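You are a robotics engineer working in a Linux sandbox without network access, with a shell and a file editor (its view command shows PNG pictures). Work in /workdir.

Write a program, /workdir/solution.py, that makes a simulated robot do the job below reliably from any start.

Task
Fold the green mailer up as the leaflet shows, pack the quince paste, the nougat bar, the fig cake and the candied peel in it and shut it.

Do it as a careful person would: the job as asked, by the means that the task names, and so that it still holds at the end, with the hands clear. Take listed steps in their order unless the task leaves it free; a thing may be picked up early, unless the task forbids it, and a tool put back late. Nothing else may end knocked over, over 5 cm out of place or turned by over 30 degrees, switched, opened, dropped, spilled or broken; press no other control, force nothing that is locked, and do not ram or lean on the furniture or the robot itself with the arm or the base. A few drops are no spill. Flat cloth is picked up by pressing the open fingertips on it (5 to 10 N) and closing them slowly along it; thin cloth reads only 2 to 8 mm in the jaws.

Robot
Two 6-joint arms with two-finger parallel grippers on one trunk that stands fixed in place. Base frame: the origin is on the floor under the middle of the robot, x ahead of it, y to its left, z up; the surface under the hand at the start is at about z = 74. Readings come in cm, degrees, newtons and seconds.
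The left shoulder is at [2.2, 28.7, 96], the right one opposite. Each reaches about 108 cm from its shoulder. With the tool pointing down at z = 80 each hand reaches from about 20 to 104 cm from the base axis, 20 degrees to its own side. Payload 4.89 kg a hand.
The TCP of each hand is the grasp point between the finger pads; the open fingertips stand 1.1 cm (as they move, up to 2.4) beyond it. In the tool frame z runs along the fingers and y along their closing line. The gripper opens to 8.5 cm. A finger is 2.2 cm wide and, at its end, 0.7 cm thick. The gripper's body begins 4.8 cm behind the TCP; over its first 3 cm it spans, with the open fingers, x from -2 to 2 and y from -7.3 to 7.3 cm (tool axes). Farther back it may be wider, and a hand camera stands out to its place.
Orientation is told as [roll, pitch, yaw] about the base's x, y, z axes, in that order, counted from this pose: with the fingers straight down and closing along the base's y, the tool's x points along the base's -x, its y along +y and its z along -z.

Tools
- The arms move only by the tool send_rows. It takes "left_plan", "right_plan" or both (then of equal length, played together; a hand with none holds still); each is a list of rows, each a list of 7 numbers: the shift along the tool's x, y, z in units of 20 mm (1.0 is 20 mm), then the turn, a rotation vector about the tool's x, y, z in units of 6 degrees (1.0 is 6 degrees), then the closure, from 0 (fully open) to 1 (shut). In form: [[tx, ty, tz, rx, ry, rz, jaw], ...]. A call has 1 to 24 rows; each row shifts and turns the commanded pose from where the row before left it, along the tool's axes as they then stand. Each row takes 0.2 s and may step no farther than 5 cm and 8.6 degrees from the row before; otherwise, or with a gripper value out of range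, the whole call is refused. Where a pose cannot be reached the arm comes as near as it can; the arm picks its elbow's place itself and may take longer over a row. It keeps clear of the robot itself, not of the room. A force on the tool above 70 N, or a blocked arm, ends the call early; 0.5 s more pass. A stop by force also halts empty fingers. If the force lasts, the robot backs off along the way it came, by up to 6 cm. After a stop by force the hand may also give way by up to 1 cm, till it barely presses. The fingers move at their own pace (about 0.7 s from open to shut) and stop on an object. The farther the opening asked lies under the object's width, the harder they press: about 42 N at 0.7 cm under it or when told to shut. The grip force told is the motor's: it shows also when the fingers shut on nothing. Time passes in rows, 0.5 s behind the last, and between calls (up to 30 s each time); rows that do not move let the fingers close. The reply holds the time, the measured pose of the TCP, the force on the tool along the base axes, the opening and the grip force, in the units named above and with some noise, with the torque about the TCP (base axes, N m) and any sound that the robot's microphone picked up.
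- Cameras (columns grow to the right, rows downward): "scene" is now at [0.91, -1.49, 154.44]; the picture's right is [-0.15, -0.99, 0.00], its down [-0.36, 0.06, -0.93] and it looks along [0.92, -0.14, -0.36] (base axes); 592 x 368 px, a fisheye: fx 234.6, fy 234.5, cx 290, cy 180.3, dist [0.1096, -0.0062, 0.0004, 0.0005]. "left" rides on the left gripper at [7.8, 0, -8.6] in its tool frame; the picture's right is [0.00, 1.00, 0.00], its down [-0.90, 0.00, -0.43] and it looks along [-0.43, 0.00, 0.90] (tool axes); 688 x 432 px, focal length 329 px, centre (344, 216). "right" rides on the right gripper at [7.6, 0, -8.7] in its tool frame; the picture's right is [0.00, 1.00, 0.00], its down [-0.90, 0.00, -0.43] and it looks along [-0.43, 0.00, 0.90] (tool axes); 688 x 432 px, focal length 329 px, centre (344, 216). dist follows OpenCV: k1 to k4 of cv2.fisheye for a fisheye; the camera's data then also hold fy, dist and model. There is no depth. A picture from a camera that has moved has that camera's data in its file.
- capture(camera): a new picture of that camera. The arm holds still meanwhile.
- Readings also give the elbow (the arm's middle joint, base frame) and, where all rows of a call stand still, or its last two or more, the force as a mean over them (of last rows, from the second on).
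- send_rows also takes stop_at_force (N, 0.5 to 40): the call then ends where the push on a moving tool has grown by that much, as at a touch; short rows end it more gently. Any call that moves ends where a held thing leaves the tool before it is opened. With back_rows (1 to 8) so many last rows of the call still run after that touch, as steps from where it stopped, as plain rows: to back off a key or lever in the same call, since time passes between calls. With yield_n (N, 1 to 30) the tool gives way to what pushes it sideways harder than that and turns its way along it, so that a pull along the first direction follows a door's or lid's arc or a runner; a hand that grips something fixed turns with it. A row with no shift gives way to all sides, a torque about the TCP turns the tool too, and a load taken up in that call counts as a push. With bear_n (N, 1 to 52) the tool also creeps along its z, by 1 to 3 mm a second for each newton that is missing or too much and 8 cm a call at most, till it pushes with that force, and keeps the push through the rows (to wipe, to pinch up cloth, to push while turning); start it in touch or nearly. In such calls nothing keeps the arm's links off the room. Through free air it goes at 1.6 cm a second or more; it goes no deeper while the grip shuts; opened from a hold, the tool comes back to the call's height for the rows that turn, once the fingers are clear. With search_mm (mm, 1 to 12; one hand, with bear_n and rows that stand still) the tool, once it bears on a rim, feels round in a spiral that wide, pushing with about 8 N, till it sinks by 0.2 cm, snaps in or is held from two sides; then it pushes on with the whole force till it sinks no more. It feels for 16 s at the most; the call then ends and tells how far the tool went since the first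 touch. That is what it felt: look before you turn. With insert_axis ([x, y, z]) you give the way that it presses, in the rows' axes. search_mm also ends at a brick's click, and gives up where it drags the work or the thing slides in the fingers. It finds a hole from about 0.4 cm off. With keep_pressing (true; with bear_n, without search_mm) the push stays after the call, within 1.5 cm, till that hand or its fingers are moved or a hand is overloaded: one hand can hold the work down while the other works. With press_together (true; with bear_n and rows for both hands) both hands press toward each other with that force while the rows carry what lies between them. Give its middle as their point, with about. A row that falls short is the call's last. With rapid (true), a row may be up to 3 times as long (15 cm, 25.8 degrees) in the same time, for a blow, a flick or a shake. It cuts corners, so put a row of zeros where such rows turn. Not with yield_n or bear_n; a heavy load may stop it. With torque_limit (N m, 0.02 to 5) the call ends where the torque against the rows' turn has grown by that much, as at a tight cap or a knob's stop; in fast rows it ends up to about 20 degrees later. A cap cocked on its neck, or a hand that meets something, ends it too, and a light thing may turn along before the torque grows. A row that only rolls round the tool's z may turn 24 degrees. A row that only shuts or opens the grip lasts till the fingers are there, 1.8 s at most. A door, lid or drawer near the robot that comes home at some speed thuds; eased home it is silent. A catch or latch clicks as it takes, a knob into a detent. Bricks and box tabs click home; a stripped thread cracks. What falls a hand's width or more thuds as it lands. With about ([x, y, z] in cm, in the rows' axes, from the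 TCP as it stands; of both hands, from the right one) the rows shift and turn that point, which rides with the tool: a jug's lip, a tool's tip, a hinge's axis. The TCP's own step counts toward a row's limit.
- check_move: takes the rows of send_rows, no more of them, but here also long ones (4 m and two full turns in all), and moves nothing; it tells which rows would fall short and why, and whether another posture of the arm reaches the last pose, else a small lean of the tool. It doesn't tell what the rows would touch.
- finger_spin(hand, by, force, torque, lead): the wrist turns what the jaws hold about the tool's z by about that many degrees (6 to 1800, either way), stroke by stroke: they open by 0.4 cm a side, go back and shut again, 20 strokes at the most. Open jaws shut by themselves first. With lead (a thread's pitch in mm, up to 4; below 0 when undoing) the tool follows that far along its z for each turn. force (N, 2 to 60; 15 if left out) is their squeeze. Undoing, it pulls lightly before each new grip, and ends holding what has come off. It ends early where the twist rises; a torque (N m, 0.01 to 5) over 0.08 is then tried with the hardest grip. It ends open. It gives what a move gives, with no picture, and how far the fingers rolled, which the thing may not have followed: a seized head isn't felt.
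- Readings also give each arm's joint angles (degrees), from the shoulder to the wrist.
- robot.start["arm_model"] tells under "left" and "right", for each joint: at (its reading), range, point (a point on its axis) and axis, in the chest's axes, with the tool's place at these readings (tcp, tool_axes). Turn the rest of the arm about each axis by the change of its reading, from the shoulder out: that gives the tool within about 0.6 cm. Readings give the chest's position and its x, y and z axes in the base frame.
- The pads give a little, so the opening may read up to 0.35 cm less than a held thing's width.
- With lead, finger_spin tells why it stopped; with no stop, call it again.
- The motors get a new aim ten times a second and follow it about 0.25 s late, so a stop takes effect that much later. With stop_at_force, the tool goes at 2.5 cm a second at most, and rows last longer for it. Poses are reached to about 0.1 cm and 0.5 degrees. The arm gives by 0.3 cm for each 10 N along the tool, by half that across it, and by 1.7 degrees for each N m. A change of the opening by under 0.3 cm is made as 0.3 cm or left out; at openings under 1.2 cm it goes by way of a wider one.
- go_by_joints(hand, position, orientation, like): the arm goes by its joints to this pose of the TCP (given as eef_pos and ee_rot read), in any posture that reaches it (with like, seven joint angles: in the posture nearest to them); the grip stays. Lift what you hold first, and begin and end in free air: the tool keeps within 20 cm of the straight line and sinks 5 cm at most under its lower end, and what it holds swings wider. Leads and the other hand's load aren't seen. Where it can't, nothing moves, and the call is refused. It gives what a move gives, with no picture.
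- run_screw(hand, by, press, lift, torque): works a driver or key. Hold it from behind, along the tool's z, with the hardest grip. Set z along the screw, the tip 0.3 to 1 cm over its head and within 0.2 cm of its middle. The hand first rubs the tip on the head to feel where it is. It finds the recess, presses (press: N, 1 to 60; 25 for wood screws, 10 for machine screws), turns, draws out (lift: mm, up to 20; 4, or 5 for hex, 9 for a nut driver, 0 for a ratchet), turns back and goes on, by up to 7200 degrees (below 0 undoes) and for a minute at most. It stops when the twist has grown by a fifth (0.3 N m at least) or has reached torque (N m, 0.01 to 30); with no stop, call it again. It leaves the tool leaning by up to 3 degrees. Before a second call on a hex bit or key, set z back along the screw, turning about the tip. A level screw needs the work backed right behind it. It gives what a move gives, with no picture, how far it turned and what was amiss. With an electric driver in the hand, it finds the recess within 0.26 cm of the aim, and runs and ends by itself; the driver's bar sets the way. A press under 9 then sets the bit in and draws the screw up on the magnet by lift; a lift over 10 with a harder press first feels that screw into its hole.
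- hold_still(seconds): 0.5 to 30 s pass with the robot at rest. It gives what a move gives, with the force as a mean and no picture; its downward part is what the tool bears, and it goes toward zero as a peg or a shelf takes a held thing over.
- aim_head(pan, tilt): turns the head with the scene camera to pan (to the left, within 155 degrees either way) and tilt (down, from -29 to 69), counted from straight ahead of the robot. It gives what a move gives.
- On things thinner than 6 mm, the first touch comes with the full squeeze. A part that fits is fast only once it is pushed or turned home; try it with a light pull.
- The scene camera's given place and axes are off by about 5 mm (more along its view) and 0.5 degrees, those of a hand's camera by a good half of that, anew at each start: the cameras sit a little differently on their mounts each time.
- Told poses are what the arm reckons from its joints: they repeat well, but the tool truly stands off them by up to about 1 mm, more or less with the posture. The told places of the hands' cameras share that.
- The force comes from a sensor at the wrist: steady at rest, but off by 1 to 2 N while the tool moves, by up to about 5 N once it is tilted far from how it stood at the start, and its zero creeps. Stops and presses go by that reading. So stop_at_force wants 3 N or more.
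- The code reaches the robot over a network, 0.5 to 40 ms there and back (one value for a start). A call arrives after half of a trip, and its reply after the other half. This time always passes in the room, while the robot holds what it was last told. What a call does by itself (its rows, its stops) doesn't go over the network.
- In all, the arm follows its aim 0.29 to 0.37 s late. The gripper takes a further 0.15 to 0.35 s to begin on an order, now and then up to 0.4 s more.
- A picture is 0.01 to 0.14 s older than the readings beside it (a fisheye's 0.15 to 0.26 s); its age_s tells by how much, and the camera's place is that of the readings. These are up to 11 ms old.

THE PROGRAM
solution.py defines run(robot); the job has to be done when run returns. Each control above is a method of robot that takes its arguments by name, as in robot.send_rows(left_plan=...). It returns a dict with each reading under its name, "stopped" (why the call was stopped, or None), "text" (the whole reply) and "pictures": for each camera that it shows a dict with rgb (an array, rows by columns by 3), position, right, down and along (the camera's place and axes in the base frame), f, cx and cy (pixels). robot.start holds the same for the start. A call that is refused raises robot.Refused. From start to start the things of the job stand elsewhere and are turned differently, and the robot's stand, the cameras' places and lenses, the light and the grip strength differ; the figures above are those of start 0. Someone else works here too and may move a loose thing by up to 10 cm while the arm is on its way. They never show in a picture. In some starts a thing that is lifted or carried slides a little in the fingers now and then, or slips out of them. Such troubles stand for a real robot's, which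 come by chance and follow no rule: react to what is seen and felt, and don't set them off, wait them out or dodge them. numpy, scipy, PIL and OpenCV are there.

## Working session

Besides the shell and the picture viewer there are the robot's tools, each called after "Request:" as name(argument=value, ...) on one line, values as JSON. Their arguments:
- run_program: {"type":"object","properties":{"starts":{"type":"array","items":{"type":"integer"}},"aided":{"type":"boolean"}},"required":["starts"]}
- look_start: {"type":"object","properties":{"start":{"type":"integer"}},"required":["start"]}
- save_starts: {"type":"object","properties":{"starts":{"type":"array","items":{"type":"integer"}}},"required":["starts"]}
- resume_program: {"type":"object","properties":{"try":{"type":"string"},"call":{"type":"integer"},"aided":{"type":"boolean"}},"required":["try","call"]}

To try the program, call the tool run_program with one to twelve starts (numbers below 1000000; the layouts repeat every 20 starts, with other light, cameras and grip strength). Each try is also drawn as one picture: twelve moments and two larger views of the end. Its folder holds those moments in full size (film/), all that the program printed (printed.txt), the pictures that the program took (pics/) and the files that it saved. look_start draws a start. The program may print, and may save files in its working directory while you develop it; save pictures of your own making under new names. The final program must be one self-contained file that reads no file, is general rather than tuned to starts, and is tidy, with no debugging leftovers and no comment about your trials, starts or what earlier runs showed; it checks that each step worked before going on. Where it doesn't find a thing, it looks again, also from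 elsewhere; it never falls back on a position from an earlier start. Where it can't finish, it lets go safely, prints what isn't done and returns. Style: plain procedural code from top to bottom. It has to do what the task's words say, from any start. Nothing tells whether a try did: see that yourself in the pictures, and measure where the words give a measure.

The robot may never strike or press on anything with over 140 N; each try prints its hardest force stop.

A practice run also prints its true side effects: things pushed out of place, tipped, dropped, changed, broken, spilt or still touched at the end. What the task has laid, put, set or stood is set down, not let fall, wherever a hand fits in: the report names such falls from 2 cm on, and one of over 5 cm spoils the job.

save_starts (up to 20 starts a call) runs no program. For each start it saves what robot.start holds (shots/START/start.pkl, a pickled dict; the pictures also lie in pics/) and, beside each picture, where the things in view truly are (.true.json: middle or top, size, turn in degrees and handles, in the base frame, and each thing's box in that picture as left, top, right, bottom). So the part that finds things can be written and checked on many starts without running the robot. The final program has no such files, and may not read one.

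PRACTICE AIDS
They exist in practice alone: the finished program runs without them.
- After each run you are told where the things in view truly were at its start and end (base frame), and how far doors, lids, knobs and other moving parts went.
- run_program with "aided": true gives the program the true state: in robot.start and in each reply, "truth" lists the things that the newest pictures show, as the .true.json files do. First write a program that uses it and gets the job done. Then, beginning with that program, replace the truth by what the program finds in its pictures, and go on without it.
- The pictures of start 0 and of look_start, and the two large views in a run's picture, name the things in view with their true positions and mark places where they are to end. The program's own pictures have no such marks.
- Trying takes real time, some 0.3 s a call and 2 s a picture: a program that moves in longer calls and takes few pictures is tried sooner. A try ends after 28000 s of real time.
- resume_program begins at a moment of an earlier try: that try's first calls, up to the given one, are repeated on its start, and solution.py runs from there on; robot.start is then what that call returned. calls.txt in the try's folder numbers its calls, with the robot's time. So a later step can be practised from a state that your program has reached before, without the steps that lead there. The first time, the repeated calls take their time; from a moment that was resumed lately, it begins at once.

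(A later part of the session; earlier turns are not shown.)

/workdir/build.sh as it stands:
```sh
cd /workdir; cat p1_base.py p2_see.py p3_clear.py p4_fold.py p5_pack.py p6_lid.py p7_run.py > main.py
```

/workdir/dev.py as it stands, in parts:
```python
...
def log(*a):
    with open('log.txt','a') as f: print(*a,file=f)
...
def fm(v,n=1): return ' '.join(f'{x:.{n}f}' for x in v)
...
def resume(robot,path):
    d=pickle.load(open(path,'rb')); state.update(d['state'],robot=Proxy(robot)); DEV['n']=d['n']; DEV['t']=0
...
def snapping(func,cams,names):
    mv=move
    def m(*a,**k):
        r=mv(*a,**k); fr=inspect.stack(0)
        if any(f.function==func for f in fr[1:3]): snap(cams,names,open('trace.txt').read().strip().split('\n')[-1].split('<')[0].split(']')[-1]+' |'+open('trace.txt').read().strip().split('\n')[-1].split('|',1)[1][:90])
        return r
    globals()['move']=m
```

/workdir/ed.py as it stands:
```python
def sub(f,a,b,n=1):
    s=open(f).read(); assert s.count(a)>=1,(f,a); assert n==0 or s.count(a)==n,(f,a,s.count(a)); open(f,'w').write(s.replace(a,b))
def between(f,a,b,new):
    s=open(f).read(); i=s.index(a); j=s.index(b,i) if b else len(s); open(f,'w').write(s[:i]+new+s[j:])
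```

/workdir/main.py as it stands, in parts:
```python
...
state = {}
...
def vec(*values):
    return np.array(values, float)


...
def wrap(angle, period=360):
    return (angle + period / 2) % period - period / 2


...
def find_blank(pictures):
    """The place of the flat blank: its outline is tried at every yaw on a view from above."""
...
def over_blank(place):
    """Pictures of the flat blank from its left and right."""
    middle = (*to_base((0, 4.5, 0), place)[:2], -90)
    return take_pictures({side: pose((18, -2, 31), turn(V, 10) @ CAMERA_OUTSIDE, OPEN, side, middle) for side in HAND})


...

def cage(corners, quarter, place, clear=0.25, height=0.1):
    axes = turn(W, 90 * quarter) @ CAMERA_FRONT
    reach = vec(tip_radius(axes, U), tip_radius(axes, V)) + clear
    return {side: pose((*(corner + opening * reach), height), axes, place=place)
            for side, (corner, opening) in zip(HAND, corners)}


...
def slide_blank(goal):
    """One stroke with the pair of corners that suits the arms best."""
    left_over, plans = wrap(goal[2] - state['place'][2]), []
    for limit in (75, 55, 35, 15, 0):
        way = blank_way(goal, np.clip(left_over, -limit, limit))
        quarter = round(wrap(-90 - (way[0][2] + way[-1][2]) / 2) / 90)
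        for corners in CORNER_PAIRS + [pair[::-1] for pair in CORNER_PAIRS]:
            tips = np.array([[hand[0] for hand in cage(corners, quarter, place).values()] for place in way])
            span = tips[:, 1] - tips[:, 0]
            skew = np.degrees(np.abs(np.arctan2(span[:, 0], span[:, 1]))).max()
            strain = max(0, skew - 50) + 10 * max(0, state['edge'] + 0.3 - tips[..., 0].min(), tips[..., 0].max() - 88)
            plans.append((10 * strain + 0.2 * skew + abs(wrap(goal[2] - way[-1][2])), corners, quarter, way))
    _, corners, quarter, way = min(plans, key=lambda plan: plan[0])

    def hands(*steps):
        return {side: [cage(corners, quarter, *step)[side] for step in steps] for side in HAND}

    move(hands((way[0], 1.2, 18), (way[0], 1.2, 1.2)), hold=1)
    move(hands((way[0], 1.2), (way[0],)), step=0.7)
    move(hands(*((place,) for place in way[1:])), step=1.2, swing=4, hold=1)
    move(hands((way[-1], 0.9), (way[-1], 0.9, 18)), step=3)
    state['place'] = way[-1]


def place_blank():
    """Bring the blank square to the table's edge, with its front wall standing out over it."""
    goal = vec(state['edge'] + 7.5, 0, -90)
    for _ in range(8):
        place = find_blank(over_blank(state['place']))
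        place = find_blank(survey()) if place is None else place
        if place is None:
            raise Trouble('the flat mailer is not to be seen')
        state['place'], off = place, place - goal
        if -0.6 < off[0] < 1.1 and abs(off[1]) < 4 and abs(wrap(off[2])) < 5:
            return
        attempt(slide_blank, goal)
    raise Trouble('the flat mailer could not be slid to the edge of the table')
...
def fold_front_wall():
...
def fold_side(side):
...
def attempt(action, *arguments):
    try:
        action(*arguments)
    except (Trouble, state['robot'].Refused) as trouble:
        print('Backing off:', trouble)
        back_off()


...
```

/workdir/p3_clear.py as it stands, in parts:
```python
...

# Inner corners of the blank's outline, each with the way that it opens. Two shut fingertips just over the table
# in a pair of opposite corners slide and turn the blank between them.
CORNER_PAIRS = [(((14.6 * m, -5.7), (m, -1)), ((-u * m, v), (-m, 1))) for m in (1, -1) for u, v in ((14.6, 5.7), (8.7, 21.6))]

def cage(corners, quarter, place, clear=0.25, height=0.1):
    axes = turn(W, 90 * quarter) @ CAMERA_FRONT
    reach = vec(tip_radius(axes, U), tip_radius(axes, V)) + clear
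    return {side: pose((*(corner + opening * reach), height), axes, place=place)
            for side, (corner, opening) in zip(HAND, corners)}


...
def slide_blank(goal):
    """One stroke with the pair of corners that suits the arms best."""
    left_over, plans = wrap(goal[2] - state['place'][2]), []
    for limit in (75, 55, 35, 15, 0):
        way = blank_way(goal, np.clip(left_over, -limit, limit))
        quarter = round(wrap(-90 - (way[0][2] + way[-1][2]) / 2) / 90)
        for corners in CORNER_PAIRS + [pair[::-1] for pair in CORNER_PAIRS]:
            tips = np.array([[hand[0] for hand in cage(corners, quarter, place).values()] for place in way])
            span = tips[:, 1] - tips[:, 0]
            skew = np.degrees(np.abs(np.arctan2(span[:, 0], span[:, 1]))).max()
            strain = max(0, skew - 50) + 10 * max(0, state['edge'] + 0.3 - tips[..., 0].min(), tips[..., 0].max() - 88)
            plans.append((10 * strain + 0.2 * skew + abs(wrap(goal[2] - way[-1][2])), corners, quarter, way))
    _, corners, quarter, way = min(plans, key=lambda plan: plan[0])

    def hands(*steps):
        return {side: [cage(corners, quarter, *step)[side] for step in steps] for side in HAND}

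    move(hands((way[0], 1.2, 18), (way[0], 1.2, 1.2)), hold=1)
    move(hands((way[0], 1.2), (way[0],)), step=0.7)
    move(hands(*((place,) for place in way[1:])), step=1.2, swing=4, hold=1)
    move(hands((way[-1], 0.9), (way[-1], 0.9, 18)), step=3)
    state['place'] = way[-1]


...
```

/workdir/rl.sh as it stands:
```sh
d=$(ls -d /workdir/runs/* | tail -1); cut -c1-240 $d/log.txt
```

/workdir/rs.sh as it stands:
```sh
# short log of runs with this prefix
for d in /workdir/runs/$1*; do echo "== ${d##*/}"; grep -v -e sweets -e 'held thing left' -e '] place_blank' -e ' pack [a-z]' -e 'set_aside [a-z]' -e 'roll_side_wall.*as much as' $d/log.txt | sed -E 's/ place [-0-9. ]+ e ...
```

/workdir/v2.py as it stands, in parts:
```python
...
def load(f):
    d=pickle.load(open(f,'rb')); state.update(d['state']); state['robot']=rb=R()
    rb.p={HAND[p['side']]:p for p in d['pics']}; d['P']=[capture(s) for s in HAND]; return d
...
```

Request:
run_program(starts=[100,104,107,113,118], aided=true)

```text
start 100: the program ran to its end; ended at 940 s after 447 calls; force stops 0; side effects: none; picture: runs/050_start100/film.png
truly, at the start (base frame, cm): green mailer middle [77.8, -14.6, 74.1], turned -36.0 degrees; quince paste middle [95.0, 26.0, 74.9], turned 106.0 degrees; green mailer inside top [78.0, -14.3, 74.3], turned -36.0 degrees; nougat bar middle [67.8, 10.9, 74.8], turned -150.0 degrees; fig cake middle [65.6, -35.8, 74.9], turned 165.0 degrees; candied peel middle [99.5, -34.9, 74.8], turned 132.0 degrees; green mailer left inner wall middle [62.4, -3.2, 74.1], turned to 0.0 degrees (shut 90.0, open 0.0); green mailer left wall top middle [64.9, -5.1, 74.1], turned to 0.0 degrees (shut 90.0, open 0.0); green mailer left back ear middle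 [73.1, -0.7, 74.1], turned to 0.0 degrees (shut 90.0, open 0.0); green mailer left outer wall middle [67.5, -7.0, 74.1], turned to -0.0 degrees (shut 90.0, open 0.0); green mailer left lid wing middle [79.2, 5.5, 74.1], turned to 0.0 degrees (shut 90.0, open 0.0); green mailer front wall middle [72.7, -21.4, 74.1], turned to 0.0 degrees (shut 90.0, open 0.0); green mailer left front ear middle [63.2, -14.3, 74.1], turned to -0.0 degrees (shut 90.0, open 0.0); green mailer right front ear middle [82.5, -28.5, 74.1], turned to -0.0 degrees (shut 90.0, open 0.0)
truly, at the end (base frame, cm): green mailer left wall top middle [67.8, 9.7, 80.0], turned to 87.0 degrees (shut 90.0, open 0.0); green mailer right wall top middle [68.7, -9.3, 80.0], turned to 87.7 degrees (shut 90.0, open 0.0); green mailer left lid wing middle [67.9, 8.8, 77.6], turned to 92.5 degrees (shut 90.0, open 0.0); green mailer right lid wing middle [68.7, -8.4, 77.6], turned to 91.9 degrees (shut 90.0, open 0.0); green mailer left outer wall middle [67.8, 10.0, 77.1], turned to 89.5 degrees (shut 90.0, open 0.0); green mailer right outer wall middle [68.7, -9.7, 77.1], turned to 89.5 degrees (shut 90.0, open 0.0); green mailer left inner wall middle [67.9, 9.3, 77.1], turned to 92.3 degrees (shut 90.0, open 0.0); green mailer right inner wall middle [68.7, -8.9, 77.1], turned to 91.6 degrees (shut 90.0, open 0.0); green mailer lid middle [68.3, 0.2, 79.7], turned to 91.1 degrees (shut 90.0, open 0.0); green mailer front wall middle [62.6, -0.1, 77.0], turned to 89.1 degrees (shut 90.0, open 0.0); green mailer tuck flap middle [62.9, -0.1, 76.9], turned to 88.4 degrees (shut 90.0, open 0.0); green mailer back wall middle [73.9, 0.4, 77.1], turned to 91.3 degrees (shut 90.0, open 0.0)
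truly, parts that move: green mailer left inner wall turns from 90 (shut) to 0 (open) degrees: 0 at the start, 0 to 110.6 on the way, 92.3 at the end; green mailer left wall top turns from 90 (shut) to 0 (open) degrees: 0 at the start, -0.7 to 91.3 on the way, 87 at the end; green mailer left back ear turns from 90 (shut) to 0 (open) degrees: 0 at the start, -48.3 to 146.2 on the way, 89.5 at the end; green mailer left outer wall turns from 90 (shut) to 0 (open) degrees: -0 at the start, -0.1 to 90.4 on the way, 89.5 at the end; green mailer left lid wing turns from 90 (shut) to 0 (open) degrees: 0 at the start, 0 to 157 on the way, 92.5 at the end; green mailer front wall turns from 90 (shut) to 0 (open) degrees: 0 at the start, -0.3 to 144 on the way, 89.1 at the end; green mailer left front ear turns from 90 (shut) to 0 (open) degrees: -0 at the start, -21.3 to 148.6 on the way, 89.5 at the end; green mailer right front ear turns from 90 (shut) to 0 (open) degrees: -0 at the start, -21.3 to 147.1 on the way, 89.5 at the end
Backing off: the fingers met something over the front wall
The mailer is folded, packed and shut.

start 104: the program ran to its end; ended at 933 s after 456 calls; force stops 0; side effects: none; picture: runs/050_start104/film.png
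truly, at the start (base frame, cm): green mailer middle [54.4, -8.0, 74.1], turned -87.0 degrees; quince paste middle [74.0, 30.1, 74.9], turned -173.0 degrees; green mailer inside top [54.8, -8.0, 74.3], turned -87.0 degrees; nougat bar middle [69.8, 16.0, 74.8], turned 44.0 degrees; fig cake middle [83.1, -26.7, 74.9], turned 17.0 degrees; candied peel middle [55.7, -36.5, 74.8], turned 34.0 degrees; green mailer right inner wall middle [55.4, -27.2, 74.1], turned to 0.0 degrees (shut 90.0, open 0.0); green mailer right wall top middle [55.2, -24.0, 74.1], turned to 0.0 degrees (shut 90.0, open 0.0); green mailer right outer wall middle [55.1, -20.8, 74.1], turned to -0.0 degrees (shut 90.0, open 0.0); green mailer right back ear middle [63.4, -19.5, 74.1], turned to 0.0 degrees (shut 90.0, open 0.0); green mailer right front ear middle [46.6, -20.4, 74.1], turned to -0.0 degrees (shut 90.0, open 0.0); green mailer right lid wing middle [72.0, -17.9, 74.1], turned to 0.0 degrees (shut 90.0, open 0.0); green mailer back wall middle [62.9, -7.6, 74.1], turned to -0.0 degrees (shut 90.0, open 0.0); green mailer front wall middle [45.9, -8.5, 74.1], turned to 0.0 degrees (shut 90.0, open 0.0); green mailer left inner wall middle [53.4, 11.1, 74.1], turned to 0.0 degrees (shut 90.0, open 0.0); green mailer left lid wing middle [70.8, 3.7, 74.1], turned to 0.0 degrees (shut 90.0, open 0.0)
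truly, at the end (base frame, cm): green mailer right wall top middle [54.2, -9.6, 79.9], turned to 92.9 degrees (shut 90.0, open 0.0); green mailer left wall top middle [55.0, 9.5, 80.0], turned to 88.0 degrees (shut 90.0, open 0.0); green mailer right lid wing middle [54.3, -8.7, 77.6], turned to 91.7 degrees (shut 90.0, open 0.0); green mailer left lid wing middle [55.0, 8.6, 77.6], turned to 92.0 degrees (shut 90.0, open 0.0); green mailer right outer wall middle [54.2, -9.9, 77.1], turned to 89.5 degrees (shut 90.0, open 0.0); green mailer left outer wall middle [55.0, 9.8, 77.1], turned to 89.5 degrees (shut 90.0, open 0.0); green mailer right inner wall middle [54.3, -9.2, 77.1], turned to 86.4 degrees (shut 90.0, open 0.0); green mailer left inner wall middle [55.0, 9.1, 77.1], turned to 91.2 degrees (shut 90.0, open 0.0); green mailer lid middle [54.6, 0.0, 79.7], turned to 91.1 degrees (shut 90.0, open 0.0); green mailer front wall middle [48.9, 0.2, 77.0], turned to 89.1 degrees (shut 90.0, open 0.0); green mailer tuck flap middle [49.2, 0.2, 76.9], turned to 88.4 degrees (shut 90.0, open 0.0); green mailer back wall middle [60.2, -0.3, 77.1], turned to 91.3 degrees (shut 90.0, open 0.0)
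truly, parts that move: green mailer right inner wall turns from 90 (shut) to 0 (open) degrees: 0 at the start, 0 to 109.3 on the way, 86.4 at the end; green mailer right wall top turns from 90 (shut) to 0 (open) degrees: 0 at the start, 0 to 99 on the way, 92.9 at the end; green mailer right outer wall turns from 90 (shut) to 0 (open) degrees: -0 at the start, -0 to 90.4 on the way, 89.5 at the end; green mailer right back ear turns from 90 (shut) to 0 (open) degrees: 0 at the start, -51.5 to 146.5 on the way, 89.5 at the end; green mailer right front ear turns from 90 (shut) to 0 (open) degrees: -0 at the start, -22.7 to 149 on the way, 89.5 at the end; green mailer right lid wing turns from 90 (shut) to 0 (open) degrees: 0 at the start, 0 to 156.3 on the way, 91.7 at the end; green mailer back wall turns from 90 (shut) to 0 (open) degrees: -0 at the start, -0 to 154 on the way, 91.3 at the end; green mailer front wall turns from 90 (shut) to 0 (open) degrees: 0 at the start, -0.1 to 144.5 on the way, 89.1 at the end
Backing off: the fingers met something over the front wall
The mailer is folded, packed and shut.

start 107: the program ran to its end; ended at 875 s after 406 calls; force stops 0; side effects: none; picture: runs/050_start107/film.png
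truly, at the start (base frame, cm): green mailer middle [76.9, 11.0, 74.1], turned -165.0 degrees; quince paste middle [62.3, 34.4, 74.9], turned 3.0 degrees; green mailer inside top [77.0, 10.6, 74.3], turned -165.0 degrees; nougat bar middle [74.3, 40.1, 74.8], turned -25.0 degrees; fig cake middle [68.5, -37.6, 74.9], turned -32.0 degrees; candied peel middle [74.1, -22.9, 74.8], turned 88.0 degrees; green mailer right lid wing middle [70.8, -8.2, 74.1], turned to 0.0 degrees (shut 90.0, open 0.0); green mailer right back ear middle [67.5, -0.2, 74.1], turned to 0.0 degrees (shut 90.0, open 0.0); green mailer tuck flap middle [83.3, -13.1, 74.1], turned to -0.0 degrees (shut 90.0, open 0.0); green mailer lid middle [81.2, -5.4, 74.1], turned to -0.0 degrees (shut 90.0, open 0.0); green mailer back wall middle [79.1, 2.7, 74.1], turned to -0.0 degrees (shut 90.0, open 0.0); green mailer right inner wall middle [58.4, 6.1, 74.1], turned to 0.0 degrees (shut 90.0, open 0.0); green mailer right wall top middle [61.4, 6.9, 74.1], turned to 0.0 degrees (shut 90.0, open 0.0); green mailer right outer wall middle [64.6, 7.8, 74.1], turned to -0.0 degrees (shut 90.0, open 0.0); green mailer left lid wing middle [91.7, -2.7, 74.1], turned to 0.0 degrees (shut 90.0, open 0.0); green mailer right front ear middle [63.2, 16.1, 74.1], turned to -0.0 degrees (shut 90.0, open 0.0)
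truly, at the end (base frame, cm): green mailer left wall top middle [63.9, 9.4, 79.9], turned to 92.7 degrees (shut 90.0, open 0.0); green mailer right wall top middle [61.9, -9.5, 80.0], turned to 89.0 degrees (shut 90.0, open 0.0); green mailer left lid wing middle [63.8, 8.5, 77.6], turned to 92.5 degrees (shut 90.0, open 0.0); green mailer right lid wing middle [62.0, -8.6, 77.6], turned to 91.4 degrees (shut 90.0, open 0.0); green mailer left outer wall middle [63.9, 9.8, 77.1], turned to 89.5 degrees (shut 90.0, open 0.0); green mailer right outer wall middle [61.8, -9.8, 77.1], turned to 89.5 degrees (shut 90.0, open 0.0); green mailer left inner wall middle [63.9, 9.1, 77.1], turned to 86.6 degrees (shut 90.0, open 0.0); green mailer right inner wall middle [61.9, -9.1, 77.1], turned to 90.3 degrees (shut 90.0, open 0.0); green mailer lid middle [62.9, 0.0, 79.7], turned to 91.3 degrees (shut 90.0, open 0.0); green mailer front wall middle [57.2, 0.6, 77.0], turned to 89.2 degrees (shut 90.0, open 0.0); green mailer tuck flap middle [57.5, 0.5, 76.9], turned to 88.3 degrees (shut 90.0, open 0.0); green mailer back wall middle [68.4, -0.6, 77.1], turned to 91.1 degrees (shut 90.0, open 0.0)
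truly, parts that move: green mailer right lid wing turns from 90 (shut) to 0 (open) degrees: 0 at the start, -0.1 to 155.2 on the way, 91.4 at the end; green mailer right back ear turns from 90 (shut) to 0 (open) degrees: 0 at the start, -51 to 144.3 on the way, 89.5 at the end; green mailer tuck flap turns from 90 (shut) to 0 (open) degrees: -0 at the start, -1.5 to 122.1 on the way, 88.3 at the end; green mailer lid turns from 90 (shut) to 0 (open) degrees: -0 at the start, -44.4 to 91.3 on the way, 91.3 at the end; green mailer back wall turns from 90 (shut) to 0 (open) degrees: -0 at the start, -0 to 153.9 on the way, 91.1 at the end; green mailer right inner wall turns from 90 (shut) to 0 (open) degrees: 0 at the start, 0 to 109.2 on the way, 90.3 at the end; green mailer right wall top turns from 90 (shut) to 0 (open) degrees: 0 at the start, 0 to 99.5 on the way, 89 at the end; green mailer right outer wall turns from 90 (shut) to 0 (open) degrees: -0 at the start, -0 to 90.4 on the way, 89.5 at the end
Backing off: the fingers met something over the front wall
The mailer is folded, packed and shut.

start 113: the program ran to its end; ended at 956 s after 468 calls; force stops 0; side effects: none; picture: runs/050_start113/film.png
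truly, at the start (base frame, cm): green mailer middle [68.5, 16.2, 74.1], turned -58.0 degrees; quince paste middle [55.1, 39.9, 74.9], turned 74.0 degrees; green mailer inside top [68.8, 16.4, 74.3], turned -58.0 degrees; nougat bar middle [83.2, 48.9, 74.8], turned -63.0 degrees; fig cake middle [72.0, -30.1, 74.9], turned -157.0 degrees; candied peel middle [78.3, -14.8, 74.8], turned -150.0 degrees; green mailer left inner wall middle [58.4, 32.5, 74.1], turned to 0.0 degrees (shut 90.0, open 0.0); green mailer left back ear middle [69.3, 30.8, 74.1], turned to 0.0 degrees (shut 90.0, open 0.0); green mailer left wall top middle [60.1, 29.8, 74.1], turned to 0.0 degrees (shut 90.0, open 0.0); green mailer left lid wing middle [77.3, 34.4, 74.1], turned to 0.0 degrees (shut 90.0, open 0.0); green mailer left outer wall middle [61.8, 27.0, 74.1], turned to -0.0 degrees (shut 90.0, open 0.0); green mailer left front ear middle [55.0, 22.0, 74.1], turned to -0.0 degrees (shut 90.0, open 0.0); green mailer right front ear middle [67.6, 1.6, 74.1], turned to -0.0 degrees (shut 90.0, open 0.0); green mailer back wall middle [75.8, 20.7, 74.1], turned to -0.0 degrees (shut 90.0, open 0.0); green mailer lid middle [82.9, 25.1, 74.1], turned to -0.0 degrees (shut 90.0, open 0.0); green mailer tuck flap middle [89.7, 29.3, 74.1], turned to -0.0 degrees (shut 90.0, open 0.0)
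truly, at the end (base frame, cm): green mailer left wall top middle [57.3, 9.6, 80.0], turned to 88.6 degrees (shut 90.0, open 0.0); green mailer right wall top middle [57.1, -9.4, 79.9], turned to 92.7 degrees (shut 90.0, open 0.0); green mailer left lid wing middle [57.3, 8.7, 77.6], turned to 92.0 degrees (shut 90.0, open 0.0); green mailer right lid wing middle [57.1, -8.5, 77.6], turned to 92.8 degrees (shut 90.0, open 0.0); green mailer right outer wall middle [57.1, -9.8, 77.1], turned to 89.5 degrees (shut 90.0, open 0.0); green mailer left outer wall middle [57.3, 9.9, 77.1], turned to 89.5 degrees (shut 90.0, open 0.0); green mailer left inner wall middle [57.3, 9.2, 77.1], turned to 90.7 degrees (shut 90.0, open 0.0); green mailer right inner wall middle [57.1, -9.0, 77.1], turned to 86.6 degrees (shut 90.0, open 0.0); green mailer lid middle [57.2, 0.1, 79.7], turned to 91.1 degrees (shut 90.0, open 0.0); green mailer front wall middle [51.5, 0.2, 77.0], turned to 89.2 degrees (shut 90.0, open 0.0); green mailer tuck flap middle [51.8, 0.2, 76.9], turned to 88.4 degrees (shut 90.0, open 0.0); green mailer back wall middle [62.8, 0.0, 77.1], turned to 91.3 degrees (shut 90.0, open 0.0)
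truly, parts that move: green mailer left inner wall turns from 90 (shut) to 0 (open) degrees: 0 at the start, 0 to 110.6 on the way, 90.7 at the end; green mailer left back ear turns from 90 (shut) to 0 (open) degrees: 0 at the start, -53 to 149.7 on the way, 89.5 at the end; green mailer left wall top turns from 90 (shut) to 0 (open) degrees: 0 at the start, -0.7 to 89.9 on the way, 88.6 at the end; green mailer left lid wing turns from 90 (shut) to 0 (open) degrees: 0 at the start, 0 to 156.1 on the way, 92 at the end; green mailer left outer wall turns from 90 (shut) to 0 (open) degrees: -0 at the start, -0 to 90.5 on the way, 89.5 at the end; green mailer left front ear turns from 90 (shut) to 0 (open) degrees: -0 at the start, -17.3 to 143.9 on the way, 89.5 at the end; green mailer right front ear turns from 90 (shut) to 0 (open) degrees: -0 at the start, -17.3 to 147 on the way, 89.5 at the end; green mailer back wall turns from 90 (shut) to 0 (open) degrees: -0 at the start, -0 to 154.4 on the way, 91.3 at the end
The mailer is folded, packed and shut.

start 118: the program ran to its end; ended at 951 s after 444 calls; force stops 0; side effects: none; picture: runs/050_start118/film.png
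truly, at the start (base frame, cm): green mailer middle [61.4, -8.2, 74.1], turned 180.0 degrees; quince paste middle [49.1, 22.9, 74.9], turned 37.0 degrees; green mailer inside top [61.4, -8.6, 74.3], turned 180.0 degrees; nougat bar middle [58.2, 40.0, 74.8], turned 167.0 degrees; fig cake middle [50.8, -47.0, 74.9], turned 58.0 degrees; candied peel middle [43.0, -31.4, 74.8], turned 87.0 degrees; green mailer right lid wing middle [50.5, -25.2, 74.1], turned to 0.0 degrees (shut 90.0, open 0.0); green mailer lid middle [61.4, -25.2, 74.1], turned to -0.0 degrees (shut 90.0, open 0.0); green mailer tuck flap middle [61.4, -33.2, 74.1], turned to -0.0 degrees (shut 90.0, open 0.0); green mailer right back ear middle [49.4, -16.6, 74.1], turned to 0.0 degrees (shut 90.0, open 0.0); green mailer back wall middle [61.4, -16.8, 74.1], turned to -0.0 degrees (shut 90.0, open 0.0); green mailer left lid wing middle [72.2, -25.2, 74.1], turned to 0.0 degrees (shut 90.0, open 0.0); green mailer right outer wall middle [48.6, -8.2, 74.1], turned to -0.0 degrees (shut 90.0, open 0.0); green mailer right wall top middle [45.4, -8.2, 74.1], turned to 0.0 degrees (shut 90.0, open 0.0); green mailer left back ear middle [73.4, -16.6, 74.1], turned to 0.0 degrees (shut 90.0, open 0.0); green mailer right inner wall middle [42.2, -8.2, 74.1], turned to 0.0 degrees (shut 90.0, open 0.0)
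truly, at the end (base frame, cm): green mailer right wall top middle [54.6, -9.3, 79.9], turned to 92.2 degrees (shut 90.0, open 0.0); green mailer left wall top middle [54.7, 9.7, 80.0], turned to 87.6 degrees (shut 90.0, open 0.0); green mailer right lid wing middle [54.6, -8.4, 77.6], turned to 91.9 degrees (shut 90.0, open 0.0); green mailer left lid wing middle [54.7, 8.9, 77.6], turned to 91.5 degrees (shut 90.0, open 0.0); green mailer left outer wall middle [54.7, 10.1, 77.1], turned to 89.5 degrees (shut 90.0, open 0.0); green mailer right outer wall middle [54.6, -9.6, 77.1], turned to 89.5 degrees (shut 90.0, open 0.0); green mailer left inner wall middle [54.7, 9.3, 77.1], turned to 91.7 degrees (shut 90.0, open 0.0); green mailer right inner wall middle [54.6, -8.9, 77.1], turned to 87.1 degrees (shut 90.0, open 0.0); green mailer lid middle [54.7, 0.2, 79.7], turned to 91.1 degrees (shut 90.0, open 0.0); green mailer front wall middle [49.0, 0.2, 77.0], turned to 89.1 degrees (shut 90.0, open 0.0); green mailer tuck flap middle [49.3, 0.2, 76.9], turned to 88.5 degrees (shut 90.0, open 0.0); green mailer back wall middle [60.2, 0.2, 77.1], turned to 91.3 degrees (shut 90.0, open 0.0)
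truly, parts that move: green mailer right lid wing turns from 90 (shut) to 0 (open) degrees: 0 at the start, -0.1 to 157 on the way, 91.9 at the end; green mailer lid turns from 90 (shut) to 0 (open) degrees: -0 at the start, -41.6 to 91.1 on the way, 91.1 at the end; green mailer tuck flap turns from 90 (shut) to 0 (open) degrees: -0 at the start, -1.3 to 121.9 on the way, 88.5 at the end; green mailer right back ear turns from 90 (shut) to 0 (open) degrees: 0 at the start, -52.4 to 148.7 on the way, 89.5 at the end; green mailer back wall turns from 90 (shut) to 0 (open) degrees: -0 at the start, -0 to 154.3 on the way, 91.3 at the end; green mailer left lid wing turns from 90 (shut) to 0 (open) degrees: 0 at the start, 0 to 155.3 on the way, 91.5 at the end; green mailer right outer wall turns from 90 (shut) to 0 (open) degrees: -0 at the start, -0 to 90.4 on the way, 89.5 at the end; green mailer right wall top turns from 90 (shut) to 0 (open) degrees: 0 at the start, 0 to 99.4 on the way, 92.2 at the end
The mailer is folded, packed and shut.
```

```bash
cd /workdir && sh rs.sh 050
```

```text
== 050_start100
#12 calibrate place 77.8 -14.7 -36.0 err -0.05 -0.09 0.0 edge 58.10000000000047
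#66 slide_blank 65.6 0.0 -90.0
#74 slide_blank 65.6 0.0 -90.0
#81 slide_blank 65.6 0.0 -90.0
#106 [200] look ag 0.98 c0 F=-0/-0 FW=84/85 BW=32/-0 RFE=-11/-8 LFE=-7/-8
#121 [248] look ag 0.97 c0 F=0/0 BW=94/-0 lid=6/7 RFE=-7/-8 RBE=-27/-25 LBE=-25/-25
#132 [265] look ag 0.97 c0 RFE=-11/-8
#149 [300] look ag 0.98 c0 BW=88/-0 lid=-24/-22 RIW=4/-0
#168 [351] look ag 0.98 c0 BW=85/-0 RFE=89/86 RBE=92/83
#187 [402] look ag 0.98 c0 LFE=90/87 LBE=89/85
#229 [484] look ag 0.97 c0 RBE=96/83 LOW=52/50 LWT=45/48 LIW=72/64
  !! #252 roll_side_wall:810<fold_side:823 heard: click, click
#261 [545] look ag 0.97 c2 FW=90/85 BW=89/-0 LBE=89/90 LOW=91/90 LWT=90/87 LIW=90/92
  !! #288 roll_side_wall:810<fold_side:823 heard: click, click
#297 [615] look ag 0.96 c4 RFE=86/90 ROW=91/90 RWT=90/88 RIW=90/92
#313 [648] look ag 0.96 c4 FW=90/90 BW=90/89
#329 [681] look ag 0.95 c4 RW=3/0
#346 [716] look ag 0.95 c4
  !! #355 pack:895 stopped in row 5 (right hand): the force on the tool changed by as much as was asked
#362 [748] look ag 0.95 c4
#378 [791] look ag 0.93 c4 lid=-1/0 TF=-4/0 RW=86/92 LW=-3/0
#392 [826] look ag 0.93 c4 lid=-1/0 LW=93/93
#411 [867] look ag 0.93 c4 lid=-11/-13 TF=65/71
#437 [924] look ag 0.92 c4 lid=100/91 TF=90/88
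  !! #439 grip_front:721<shut_lid:969 stopped in row 2 (left hand): the force on the tool changed by as much as was asked
TROUBLE shut_lid the fingers met something over the front wall
#447 [938] look ag 0.92 c4 lid=88/91 TF=90/88
== 050_start104
#12 calibrate place 54.5 -8.0 -87.1 err 0.09 0.00 -0.1 edge 38.20000000000019
  !! #37 set_aside:557<make_room:1033 stopped in row 5 (right hand): the force on the tool changed by as much as was asked
#80 slide_blank 45.7 0.0 -90.0
#87 slide_blank 45.7 0.0 -90.0
#112 [189] look ag 0.98 c0 F=0/0 FW=83/85 BW=33/-0 RFE=-10/-9 LFE=-8/-9 LIW=-4/0
#127 [236] look ag 0.97 c0 F=0/0 BW=95/-0 lid=5/7 RBE=-29/-27 LBE=-30/-27
#138 [254] look ag 0.97 c0 BW=90/-0 LIW=2/0
#155 [288] look ag 0.98 c0 BW=87/-0 lid=-19/-20 LBE=-26/-27 LIW=-3/0
#174 [338] look ag 0.98 c0 BW=84/-0 RFE=89/87 RBE=91/86
#193 [388] look ag 0.98 c0 LFE=90/85 LBE=87/85 RIW=-4/-0
#235 [469] look ag 0.97 c0 LOW=51/50 LWT=45/48 LIW=72/65
  !! #257 roll_side_wall:810<fold_side:823 heard: click, click
#266 [528] look ag 0.97 c2 FW=90/85 BW=88/-0 LBE=87/90 LOW=90/90 LWT=90/89 RIW=1/-0 LIW=90/91
  !! #292 roll_side_wall:807<fold_side:823 heard: click, click
#303 [600] look ag 0.96 c4 ROW=91/90 RWT=90/93 RIW=90/86
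#320 [634] look ag 0.96 c4 FW=89/90 BW=89/89
#336 [666] look ag 0.95 c4
#353 [702] look ag 0.95 c4
  !! #363 pack:895 stopped in row 5 (right hand): the force on the tool changed by as much as was asked
#370 [739] look ag 0.95 c4 LFE=90/90
#386 [781] look ag 0.93 c4 lid=1/0 TF=-4/0 RW=88/92
#400 [817] look ag 0.93 c4 lid=1/0 LW=90/92
#419 [858] look ag 0.94 c4 lid=-14/-15 TF=70/72
#446 [918] look ag 0.92 c4 lid=120/91 TF=90/88
  !! #448 grip_front:721<shut_lid:969 stopped in row 2 (left hand): the force on the tool changed by as much as was asked
TROUBLE shut_lid the fingers met something over the front wall
#456 [932] look ag 0.92 c4 lid=89/91 TF=90/88
== 050_start107
#12 calibrate place 77.0 10.9 -165.6 err 0.09 -0.11 -0.6 edge 53.1000000000004
#44 slide_blank 60.6 0.0 -90.6
#52 slide_blank 60.6 0.0 -90.0
#59 slide_blank 60.6 0.0 -90.0
#66 slide_blank 60.6 0.0 -90.0
#73 slide_blank 60.6 0.0 -90.0
#98 [190] look ag 0.98 c0 F=0/0 FW=83/85 BW=32/-0 RFE=-10/-10 LFE=-6/-10
#113 [238] look ag 0.96 c0 F=3/3 BW=98/-0 lid=6/8 RBE=-27/-27 LBE=-29/-27 LW=-3/-0
#124 [256] look ag 0.96 c0 RFE=-17/-10 LFE=-9/-10 LBE=-26/-27 ROW=-4/-0 RIW=5/0
#141 [290] look ag 0.97 c0 BW=91/-0 lid=-21/-20 LW=0/-0
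#160 [342] look ag 0.97 c0 FW=87/85 BW=87/-0 RFE=93/87 RBE=90/84 RIW=1/0
#179 [394] look ag 0.97 c0 LFE=90/87 LBE=89/85
  !! #205 roll_side_wall:807<fold_side:823 heard: click, click
#216 [466] look ag 0.97 c2 FW=91/85 BW=90/-0 LBE=89/90 LOW=93/90 LWT=90/93 LIW=90/86
  !! #244 roll_side_wall:810<fold_side:823 heard: click, click
#253 [538] look ag 0.96 c4 lid=-18/-20 ROW=95/90 RWT=90/89 RIW=90/90
#270 [573] look ag 0.96 c4 RBE=91/90
#287 [610] look ag 0.95 c4 FW=91/90 BW=91/89
#303 [644] look ag 0.95 c4
  !! #313 pack:895 stopped in row 5 (right hand): the force on the tool changed by as much as was asked
#320 [679] look ag 0.94 c4
#336 [722] look ag 0.92 c4 lid=1/0 TF=-4/0 RW=85/92
#350 [758] look ag 0.93 c4 lid=2/0 LW=93/93
#369 [799] look ag 0.94 c4 lid=-14/-14 TF=69/72
#396 [859] look ag 0.92 c4 BW=95/91 lid=100/91 TF=90/88
  !! #398 grip_front:721<shut_lid:969 stopped in row 2 (left hand): the force on the tool changed by as much as was asked
TROUBLE shut_lid the fingers met something over the front wall
#406 [873] look ag 0.92 c4 lid=91/91 TF=90/88
== 050_start113
#12 calibrate place 68.5 16.2 -58.1 err -0.03 -0.01 -0.1 edge 48.00000000000033
  !! #59 set_aside:557<make_room:1033 stopped in row 5 (right hand): the force on the tool changed by as much as was asked
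#87 slide_blank 55.5 0.0 -90.0
#95 slide_blank 55.5 0.0 -90.0
#102 slide_blank 55.5 0.0 -90.0
#109 slide_blank 55.5 0.0 -90.0
#134 [234] look ag 0.98 c0 F=0/0 FW=82/84 BW=32/0 RFE=-6/-5 LFE=-4/-5
#149 [280] look ag 0.97 c0 F=0/0 BW=96/0 lid=5/8 RBE=-30/-28 LBE=-30/-28 LW=-4/0
#160 [297] look ag 0.96 c0 BW=93/0 RFE=-11/-5 LBE=-26/-28
#177 [330] look ag 0.97 c0 BW=89/0 lid=-22/-20 ROW=-3/0 RIW=5/0 LW=-0/0
#196 [380] look ag 0.97 c0 BW=84/0 RFE=81/86 RBE=90/86 LIW=-3/0
#215 [431] look ag 0.97 c0 FW=85/84 LFE=91/84 LBE=89/87
#258 [516] look ag 0.97 c0 LOW=51/50 LWT=45/47 LIW=70/64
  !! #280 roll_side_wall:810<fold_side:823 heard: click, click
#289 [574] look ag 0.97 c2 FW=90/84 BW=88/0 RBE=94/86 LOW=91/90 LWT=90/89 LIW=90/90
#326 [643] look ag 0.96 c4 lid=-19/-20 RFE=87/90 ROW=91/90 RWT=90/93 RIW=90/86
#342 [674] look ag 0.95 c4 FW=89/90 BW=89/89
#359 [708] look ag 0.95 c4
  !! #369 pack:895 stopped in row 5 (right hand): the force on the tool changed by as much as was asked
#376 [744] look ag 0.95 c4
  !! #386 pack:895 stopped in row 5 (right hand): the force on the tool changed by as much as was asked
#393 [781] look ag 0.94 c4
#409 [824] look ag 0.92 c4 lid=1/0 TF=-3/0 RW=88/93
#423 [858] look ag 0.92 c4 lid=1/1 RW=85/93 LW=93/92
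#442 [899] look ag 0.93 c4 lid=-14/-14 TF=69/72
#468 [955] look ag 0.91 c4 BW=93/91 lid=90/91 TF=90/88
== 050_start118
#12 calibrate place 61.3 -8.1 -179.9 err -0.05 0.13 0.1 edge 38.000000000000185
  !! #46 set_aside:557<make_room:1033 stopped in row 5 (right hand): the force on the tool changed by as much as was asked
#63 slide_blank 53.7 1.2 -104.9
#72 slide_blank 45.5 0.0 -90.0
#80 slide_blank 45.5 0.0 -90.0
#87 slide_blank 45.5 0.0 -90.0
#112 [216] look ag 0.98 c0 F=0/0 FW=82/84 BW=32/-0 RFE=-10/-6 LFE=-4/-6 LIW=-3/0
#127 [263] look ag 0.96 c0 F=1/1 BW=96/-0 lid=4/7 RFE=-6/-6 RBE=-31/-28 LBE=-30/-28 LW=-5/0
#138 [282] look ag 0.96 c0 BW=93/-0
#155 [316] look ag 0.97 c0 BW=88/-0 lid=-18/-18 RFE=-12/-6 LBE=-27/-28 RIW=4/0 LW=1/0
#174 [367] look ag 0.97 c0 BW=83/-0 RFE=90/87 RBE=90/86
#193 [419] look ag 0.97 c0 LFE=90/86 LBE=89/84
#236 [505] look ag 0.97 c0 FW=89/84 LBE=89/90 LOW=91/90 LWT=90/70 LIW=90/108
  !! #258 roll_side_wall:810<fold_side:823 heard: click, click
#267 [563] look ag 0.97 c2 BW=87/-0 LOW=91/90 LWT=90/89 LIW=90/91
  !! #293 roll_side_wall:807<fold_side:823 heard: click, click
#304 [636] look ag 0.95 c4 lid=-15/-19 ROW=92/90 RWT=90/93 RIW=90/87
#320 [670] look ag 0.95 c4 FW=89/90 BW=88/89
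#337 [706] look ag 0.95 c4
#353 [738] look ag 0.95 c4
#369 [771] look ag 0.94 c4
#385 [814] look ag 0.92 c4 lid=2/1 TF=-3/0 RW=94/92
#399 [849] look ag 0.92 c4 lid=1/1 RW=90/92 LW=92/92
#418 [892] look ag 0.93 c4 lid=-14/-14 TF=69/72
#444 [950] look ag 0.91 c4 BW=93/91 lid=89/91 TF=90/88
```

```bash
cd /workdir && python3 - <<'E'
import pickle,glob,numpy as np
np.set_printoptions(precision=1,suppress=True)
for d in sorted(glob.glob('runs/050*'))+['runs/048_start11']:
    print(d[5:],*[pickle.load(open(f,'rb'))['state']['place'] for f in sorted(glob.glob(d+'/*_slide_blank.pkl')+glob.glob(d+'/*fold_front_wall.pkl'))])
E
grep -h -e sweets -e set_aside runs/050_start113/log.txt | head -22 | cut -c1-150
f(){ awk -v a=$2 -v b=$3 '{n=substr($1,2)+0; if(n>=a&&n<=b)print}' runs/$1/trace.txt | sed -e 's/<fold_side:[0-9]*//; s/<fold_box:[0-9]*//; s/<place_blank:[0-9]*//; s/roll_side_wall/roll/; s/ |r.*//' | cut -c1-100; }; paste <(f 050_start100 199 217) <(f 050_start100 235 253) | column -t -s$'\t'
```

```text
050_start100 [ 77.8 -14.7 -36. ] [ 65.9  -7.3 -59.3] [ 67.   -1.6 -77.6] [ 66.4  -0.1 -87.8]
050_start104 [ 54.4  -8.  -87.1] [ 48.3  -2.6 -85.6] [ 46.6  -1.2 -88. ]
050_start107 [  77.    10.9 -165.6] [  67.     4.4 -135.2] [ 62.5   0.3 -99.9] [ 63.9  -0.8 -95.7] [ 62.   -0.4 -93.5] [ 61.3  -0.1 -91.9]
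050_start113 [ 68.5  16.2 -58.1] [ 66.7   2.9 -55.7] [ 60.   -0.6 -79.7] [ 57.1  -0.7 -83.7] [ 56.1  -0.3 -87.4]
050_start118 [  61.3   -8.  -179.9] [  65.2    3.1 -154.9] [  56.1    4.2 -127.3] [ 47.1   1.1 -96.4] [ 46.    0.  -91.2]
048_start11 [74.7 -6.2 96.2] [ 69.8   2.1 133.8] [ 70.    4.1 174.7] [  64.2    1.7 -111.3] [ 59.4   0.7 -98.3] [ 56.5   0.8 -92.9]
#18 sweets c:78 -15 30(-0.0 0.0 -0) f:72 -30 23(0.1 -0.0 0) q:55 40 74(-0.1 0.0 -0)
#24 sweets q:55 40 74(-0.0 -0.0 -0) c:78 -15 31(-0.0 -0.0 1) f:72 -30 23(0.1 0.0 0) n:83 49 117(-0.0 -0.1 -0)
#26 sweets c:78 -15 30(-0.2 -0.0 0)
#35 set_aside candied peel
#37 sweets f:72 -30 23(-0.1 0.0 -0)
#44 sweets 
#51 sweets f:78 -34 23(0.2 0.0 -1) q:55 40 74(-0.1 0.0 -0) c:78 -42 31(0.0 0.1 1)
#53 sweets f:78 -34 24(-0.1 0.0 -0) c:78 -42 30(-0.2 0.1 0)
  !! #59 set_aside:557<make_room:1033 stopped in row 5 (right hand): the force on the tool changed by as much as was asked; the commanded pose now lie
#62 set_aside fig cake
#64 sweets n:83 49 117(-0.1 -0.1 -0)
#73 set_aside nougat bar
#79 sweets f:66 -38 24(0.0 0.1 0) q:55 40 74(-0.1 0.0 -0) c:78 -42 30(0.0 0.1 0) n:78 50 117(-0.1 -0.0 0)
#329 sweets q:55 40 74(-0.0 -0.0 -0)
#342 sweets q:60 4 90(-0.1 -0.2 1)
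#345 sweets n:78 50 117(-0.0 -0.1 0)
#359 sweets q:60 4 90(-0.1 -0.2 1) n:56 3 89(-0.1 -0.1 0)
#362 sweets f:66 -38 24(-0.1 -0.0 -0)
#376 sweets q:60 4 89(-0.1 -0.2 0) n:56 3 89(-0.0 -0.1 0) f:56 -4 89(-0.0 0.1 0)
#379 sweets c:78 -42 30(-0.0 -0.1 0)
#393 sweets q:60 4 87(-0.1 -0.2 -1) n:56 3 90(-0.0 -0.2 1) c:60 -4 90(-0.0 0.0 -0) f:56 -4 90(0.0 0.1 1)bash: column: command not found
```

```bash
cd /workdir && f(){ awk -v a=$2 -v b=$3 '{n=substr($1,2)+0; if(n>=a&&n<=b)print}' runs/$1/trace.txt | sed -E 's/<fold_side:[0-9]*//; s/<fold_box:[0-9]*//; s/roll_side_wall/r/; s/ \|r.*//; s/\[[0-9]+\] //; s/set_jaws:188</J/' | cut -c1-100; }; paste <(f 050_start100 199 218) <(f 050_start100 235 254)
cat > solution.py <<'E'
exec(compile(open('/workdir/dev.py').read(),'dev.py','exec'))
def run(robot):
    resume(robot,'/workdir/runs/048_start11/s0060_slide_blank.pkl')
    src=open('/workdir/p3_clear.py').read(); src=src[src.index('def cage'):src.index('def place_blank')]
    try:
      for h,st in ((0.03,1.2),(-0.03,1.2),(-0.08,0.8),(0.0,0.8)):
        exec(compile(src.replace('height=0.1','height=%s'%h).replace('step=1.2, swing=4','step=%s, swing=4'%st),'main.py','exec'),globals())
        for k in range(4):
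            y0=state['place'][2]
            attempt(slide_blank,vec(68,0,y0+(100 if k<3 else -100))); want=state['place']
            state['place']=find_blank(over_blank(want)); d=state['place']-want
            log(h,st,'turn',fm([wrap(want[2]-y0)],0),'err',fm([d[0],d[1],wrap(d[2])]))
    except Exception: log(traceback.format_exc()[-300:])
E
```

```text
#199 r:796 |l -8.1 0.0 4.8 F -3 1 2 g5.54/1	#235 r:795 |l -11.1 0.0 7.6 F -2 0 0 g5.51/1
#200 r:798 |l -8.0 0.1 4.1 F -1 -0 3 g4.68/0	#236 r:796 |l -8.2 0.0 4.6 F -3 0 1 g5.54/1
#201 r:798 |l -8.3 0.1 3.4 F -0 0 3 g3.53/1	#237 r:798 |l -8.0 0.0 4.0 F -2 0 -1 g4.68/1
#202 r:799 |l -8.3 0.0 1.3 F -2 -1 2 g3.31/1	#238 r:798 |l -8.4 0.0 3.4 F -2 1 0 g3.53/0
#203 r:802 |l -8.6 0.0 1.5 F -0 -0 -1 g2.84/1	#239 r:799 |l -8.3 -0.0 1.3 F -3 -0 1 g3.28/1
#204 r:802 |l -8.9 0.1 1.9 F 0 -1 -2 g2.30/1	#240 r:802 |l -8.6 0.0 1.5 F -2 0 -1 g2.81/1
#205 r:802 |l -9.1 0.1 2.3 F 1 1 -3 g2.09/7	#241 r:802 |l -8.8 0.1 2.0 F -1 0 -1 g2.38/1
#206 r:802 |l -9.3 0.1 2.6 F 1 -0 -4 g1.58/6	#242 r:802 |l -9.0 0.0 2.4 F -1 0 -2 g1.80/1
#207 r:802 |l -9.4 0.1 2.9 F 0 -1 -4 g1.22/6	#243 r:802 |l -9.3 0.1 2.8 F -1 0 -2 g1.37/2
#208 Jr:803 |l -9.6 0.1 2.9 F -0 0 -5 g0.97/24	#244 r:802 |l -9.4 -0.0 2.7 F -3 -0 -0 g1.40/2
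#209 r:804 |l -9.5 0.1 1.9 F -2 -1 15 g0.97/24	#245 r:802 |l -9.5 0.0 3.0 F -2 1 -2 g1.30/6
#210 Jr:805 |l -9.5 0.1 1.8 F -0 -0 -0 g2.05/0	#246 Jr:803 |l -9.6 0.0 2.9 F -4 1 -2 g0.94/17
#211 r:806 |l -9.0 -0.0 3.0 F -1 -0 -1 g2.05/0	#247 r:804 |l -9.5 0.1 2.1 F -7 -3 20 g0.97/26
#212 r:807 |l -9.0 0.1 8.0 F -0 0 -0 g2.05/0	#248 Jr:805 |l -9.6 0.1 2.1 F -0 -0 0 g2.05/0
#213 r:809 |l -9.4 0.1 7.0 F 0 0 -0 g0.00/19	#249 r:806 |l -9.0 -0.1 2.9 F -2 -0 -2 g2.09/1
#214 r:810 |l -9.3 0.0 6.2 F 1 -5 24 g0.00/16	#250 r:807 |l -9.0 -0.0 8.0 F -1 -0 -0 g2.05/0
#215 r:811 |l -9.4 0.1 8.0 F -0 -0 -0 g0.00/19	#251 r:809 |l -9.4 -0.1 7.0 F 0 0 1 g0.00/16
#216 r:809 |l -9.4 -2.9 7.0 F 0 0 1 g0.00/20	#252 r:810 |l -9.4 -0.0 6.2 F -2 -7 24 g0.00/16
#217 r:810 |l -9.2 -2.9 6.2 F 1 -6 29 g0.00/16	#253 r:811 |l -9.4 0.0 8.0 F -0 -0 -0 g0.00/19
#218 r:811 |l -9.4 -3.0 8.0 F -0 0 -1 g0.00/19	#254 r:814 |l -25.0 -3.0 19.0 F -0 -0 -0 g0.00/19
```

Request:
resume_program(try="048_start11", call=60)

```text
start 11: the program ran to its end; ended at 423 s after 132 calls; force stops 0; side effects: none; picture: runs/051_start11/film.png
truly, at the start (base frame, cm): green mailer middle [74.6, -6.2, 74.1], turned 96.0 degrees; quince paste middle [88.6, 13.8, 74.9], turned -25.0 degrees; green mailer inside top [74.2, -6.3, 74.3], turned 96.0 degrees; nougat bar middle [75.2, 23.8, 74.8], turned -43.0 degrees; fig cake middle [66.4, -48.5, 74.9], turned -53.0 degrees; candied peel middle [88.5, -32.6, 74.8], turned 165.0 degrees; green mailer left lid wing middle [58.9, -18.8, 74.1], turned to 0.0 degrees (shut 90.0, open 0.0); green mailer right back ear middle [65.0, 4.8, 74.1], turned to 0.0 degrees (shut 90.0, open 0.0); green mailer right lid wing middle [56.5, 2.7, 74.1], turned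 to 0.0 degrees (shut 90.0, open 0.0); green mailer right inner wall middle [72.6, 12.8, 74.1], turned to 0.0 degrees (shut 90.0, open 0.0); green mailer right wall top middle [72.9, 9.6, 74.1], turned to 0.0 degrees (shut 90.0, open 0.0); green mailer left back ear middle [67.6, -19.1, 74.1], turned to 0.0 degrees (shut 90.0, open 0.0); green mailer right outer wall middle [73.3, 6.4, 74.1], turned to -0.0 degrees (shut 90.0, open 0.0); green mailer tuck flap middle [49.8, -8.9, 74.1], turned to -0.0 degrees (shut 90.0, open 0.0); green mailer lid middle [57.8, -8.1, 74.1], turned to -0.0 degrees (shut 90.0, open 0.0); green mailer left inner wall middle [76.7, -25.3, 74.1], turned to 0.0 degrees (shut 90.0, open 0.0)
truly, at the end (base frame, cm): green mailer middle [62.9, -0.7, 74.2], turned -86.0 degrees; quince paste middle [77.9, 38.1, 74.9], turned -25.0 degrees; green mailer inside top [63.3, -0.7, 74.3], turned -86.0 degrees; nougat bar middle [65.9, 38.2, 74.8], turned -43.0 degrees; fig cake middle [66.4, -48.5, 74.9], turned -53.0 degrees; candied peel middle [77.9, -38.0, 74.8], turned 165.0 degrees; green mailer right inner wall middle [64.3, -19.8, 74.2], turned to 0.1 degrees (shut 90.0, open 0.0); green mailer right wall top middle [64.1, -16.7, 74.2], turned to -0.0 degrees (shut 90.0, open 0.0); green mailer left inner wall middle [61.4, 18.4, 74.2], turned to -0.1 degrees (shut 90.0, open 0.0); green mailer left wall top middle [61.6, 15.2, 74.2], turned to 0.3 degrees (shut 90.0, open 0.0); green mailer right outer wall middle [63.8, -13.5, 74.2], turned to 0.0 degrees (shut 90.0, open 0.0); green mailer left outer wall middle [61.9, 12.0, 74.2], turned to -0.0 degrees (shut 90.0, open 0.0); green mailer left back ear middle [70.3, 11.9, 74.2],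 turned to 0.0 degrees (shut 90.0, open 0.0); green mailer right back ear middle [72.2, -12.0, 74.2], turned to 0.0 degrees (shut 90.0, open 0.0); green mailer right front ear middle [55.4, -13.3, 74.2], turned to -0.0 degrees (shut 90.0, open 0.0); green mailer left front ear middle [53.5, 10.6, 74.2], turned to 0.0 degrees (shut 90.0, open 0.0)
truly, parts that move: green mailer left lid wing turns from 90 (shut) to 0 (open) degrees: 0 at the start, -0.1 to 0.6 on the way, 0 at the end; green mailer right back ear turns from 90 (shut) to 0 (open) degrees: 0 at the start, 0 to 0.1 on the way, 0 at the end; green mailer right lid wing turns from 90 (shut) to 0 (open) degrees: 0 at the start, -0.1 to 0.1 on the way, 0 at the end; green mailer right inner wall turns from 90 (shut) to 0 (open) degrees: 0 at the start, 0 to 0.1 on the way, 0.1 at the end; green mailer right wall top turns from 90 (shut) to 0 (open) degrees: 0 at the start, -0.1 to 0 on the way, -0 at the end; green mailer left back ear turns from 90 (shut) to 0 (open) degrees: 0 at the start, 0 to 0.1 on the way, 0 at the end; green mailer right outer wall turns from 90 (shut) to 0 (open) degrees: -0 at the start, -0 to -0 on the way, 0 at the end; green mailer tuck flap turns from 90 (shut) to 0 (open) degrees: -0 at the start, -0 to 0.2 on the way, 0.2 at the end
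```

```bash
cd /workdir && sh rl.sh | cut -c1-120
```

```text
0.03 1.2 turn 75 err -0.1 -2.2 -9.0
0.03 1.2 turn 15 err 1.3 -0.7 -3.4
0.03 1.2 turn 75 err 0.3 -0.1 -1.1
0.03 1.2 turn -75 err 0.6 -2.6 25.9
-0.03 1.2 turn 75 err 0.3 -0.0 -0.4
-0.03 1.2 turn 75 err 0.6 0.3 -1.7
-0.03 1.2 turn 75 err -0.1 -0.1 -0.8
-0.03 1.2 turn -55 err -0.3 0.6 5.8
-0.08 0.8 turn 75 err 0.2 0.1 -0.1
-0.08 0.8 turn 75 err -0.0 0.1 0.2
-0.08 0.8 turn 15 err 0.1 0.0 -0.4
-0.08 0.8 turn -75 err -0.2 0.1 1.0
0.0 0.8 turn 75 err -0.1 -0.2 -1.2
0.0 0.8 turn 75 err 0.0 -0.0 0.2
0.0 0.8 turn 75 err 0.2 -0.0 0.2
0.0 0.8 turn -75 err -1.0 -2.2 23.0
```

```bash
cd /workdir && python3 - <<'E'
from ed import *
sub('p3_clear.py','clear=0.25, height=0.1','clear=0.25, height=-0.06')
sub('p3_clear.py','step=1.2, swing=4, hold=1','step=0.8, swing=4, hold=1')
sub('p3_clear.py','Two shut fingertips just over the table\n# in','Two shut fingertips that stand on the table\n# in')
E
sh build.sh; cat > solution.py <<'E'
exec(compile(open('/workdir/dev.py').read(),'dev.py','exec'))
def run(robot):
    resume(robot,'/workdir/runs/050_start100/s0187_fold_side.pkl')
    snapping('roll_side_wall',['right'],['left','front wall','back wall'])
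    try: fold_side(-1)
    except Exception: log(traceback.format_exc()[-600:])
E
```

```text
(no output)
```

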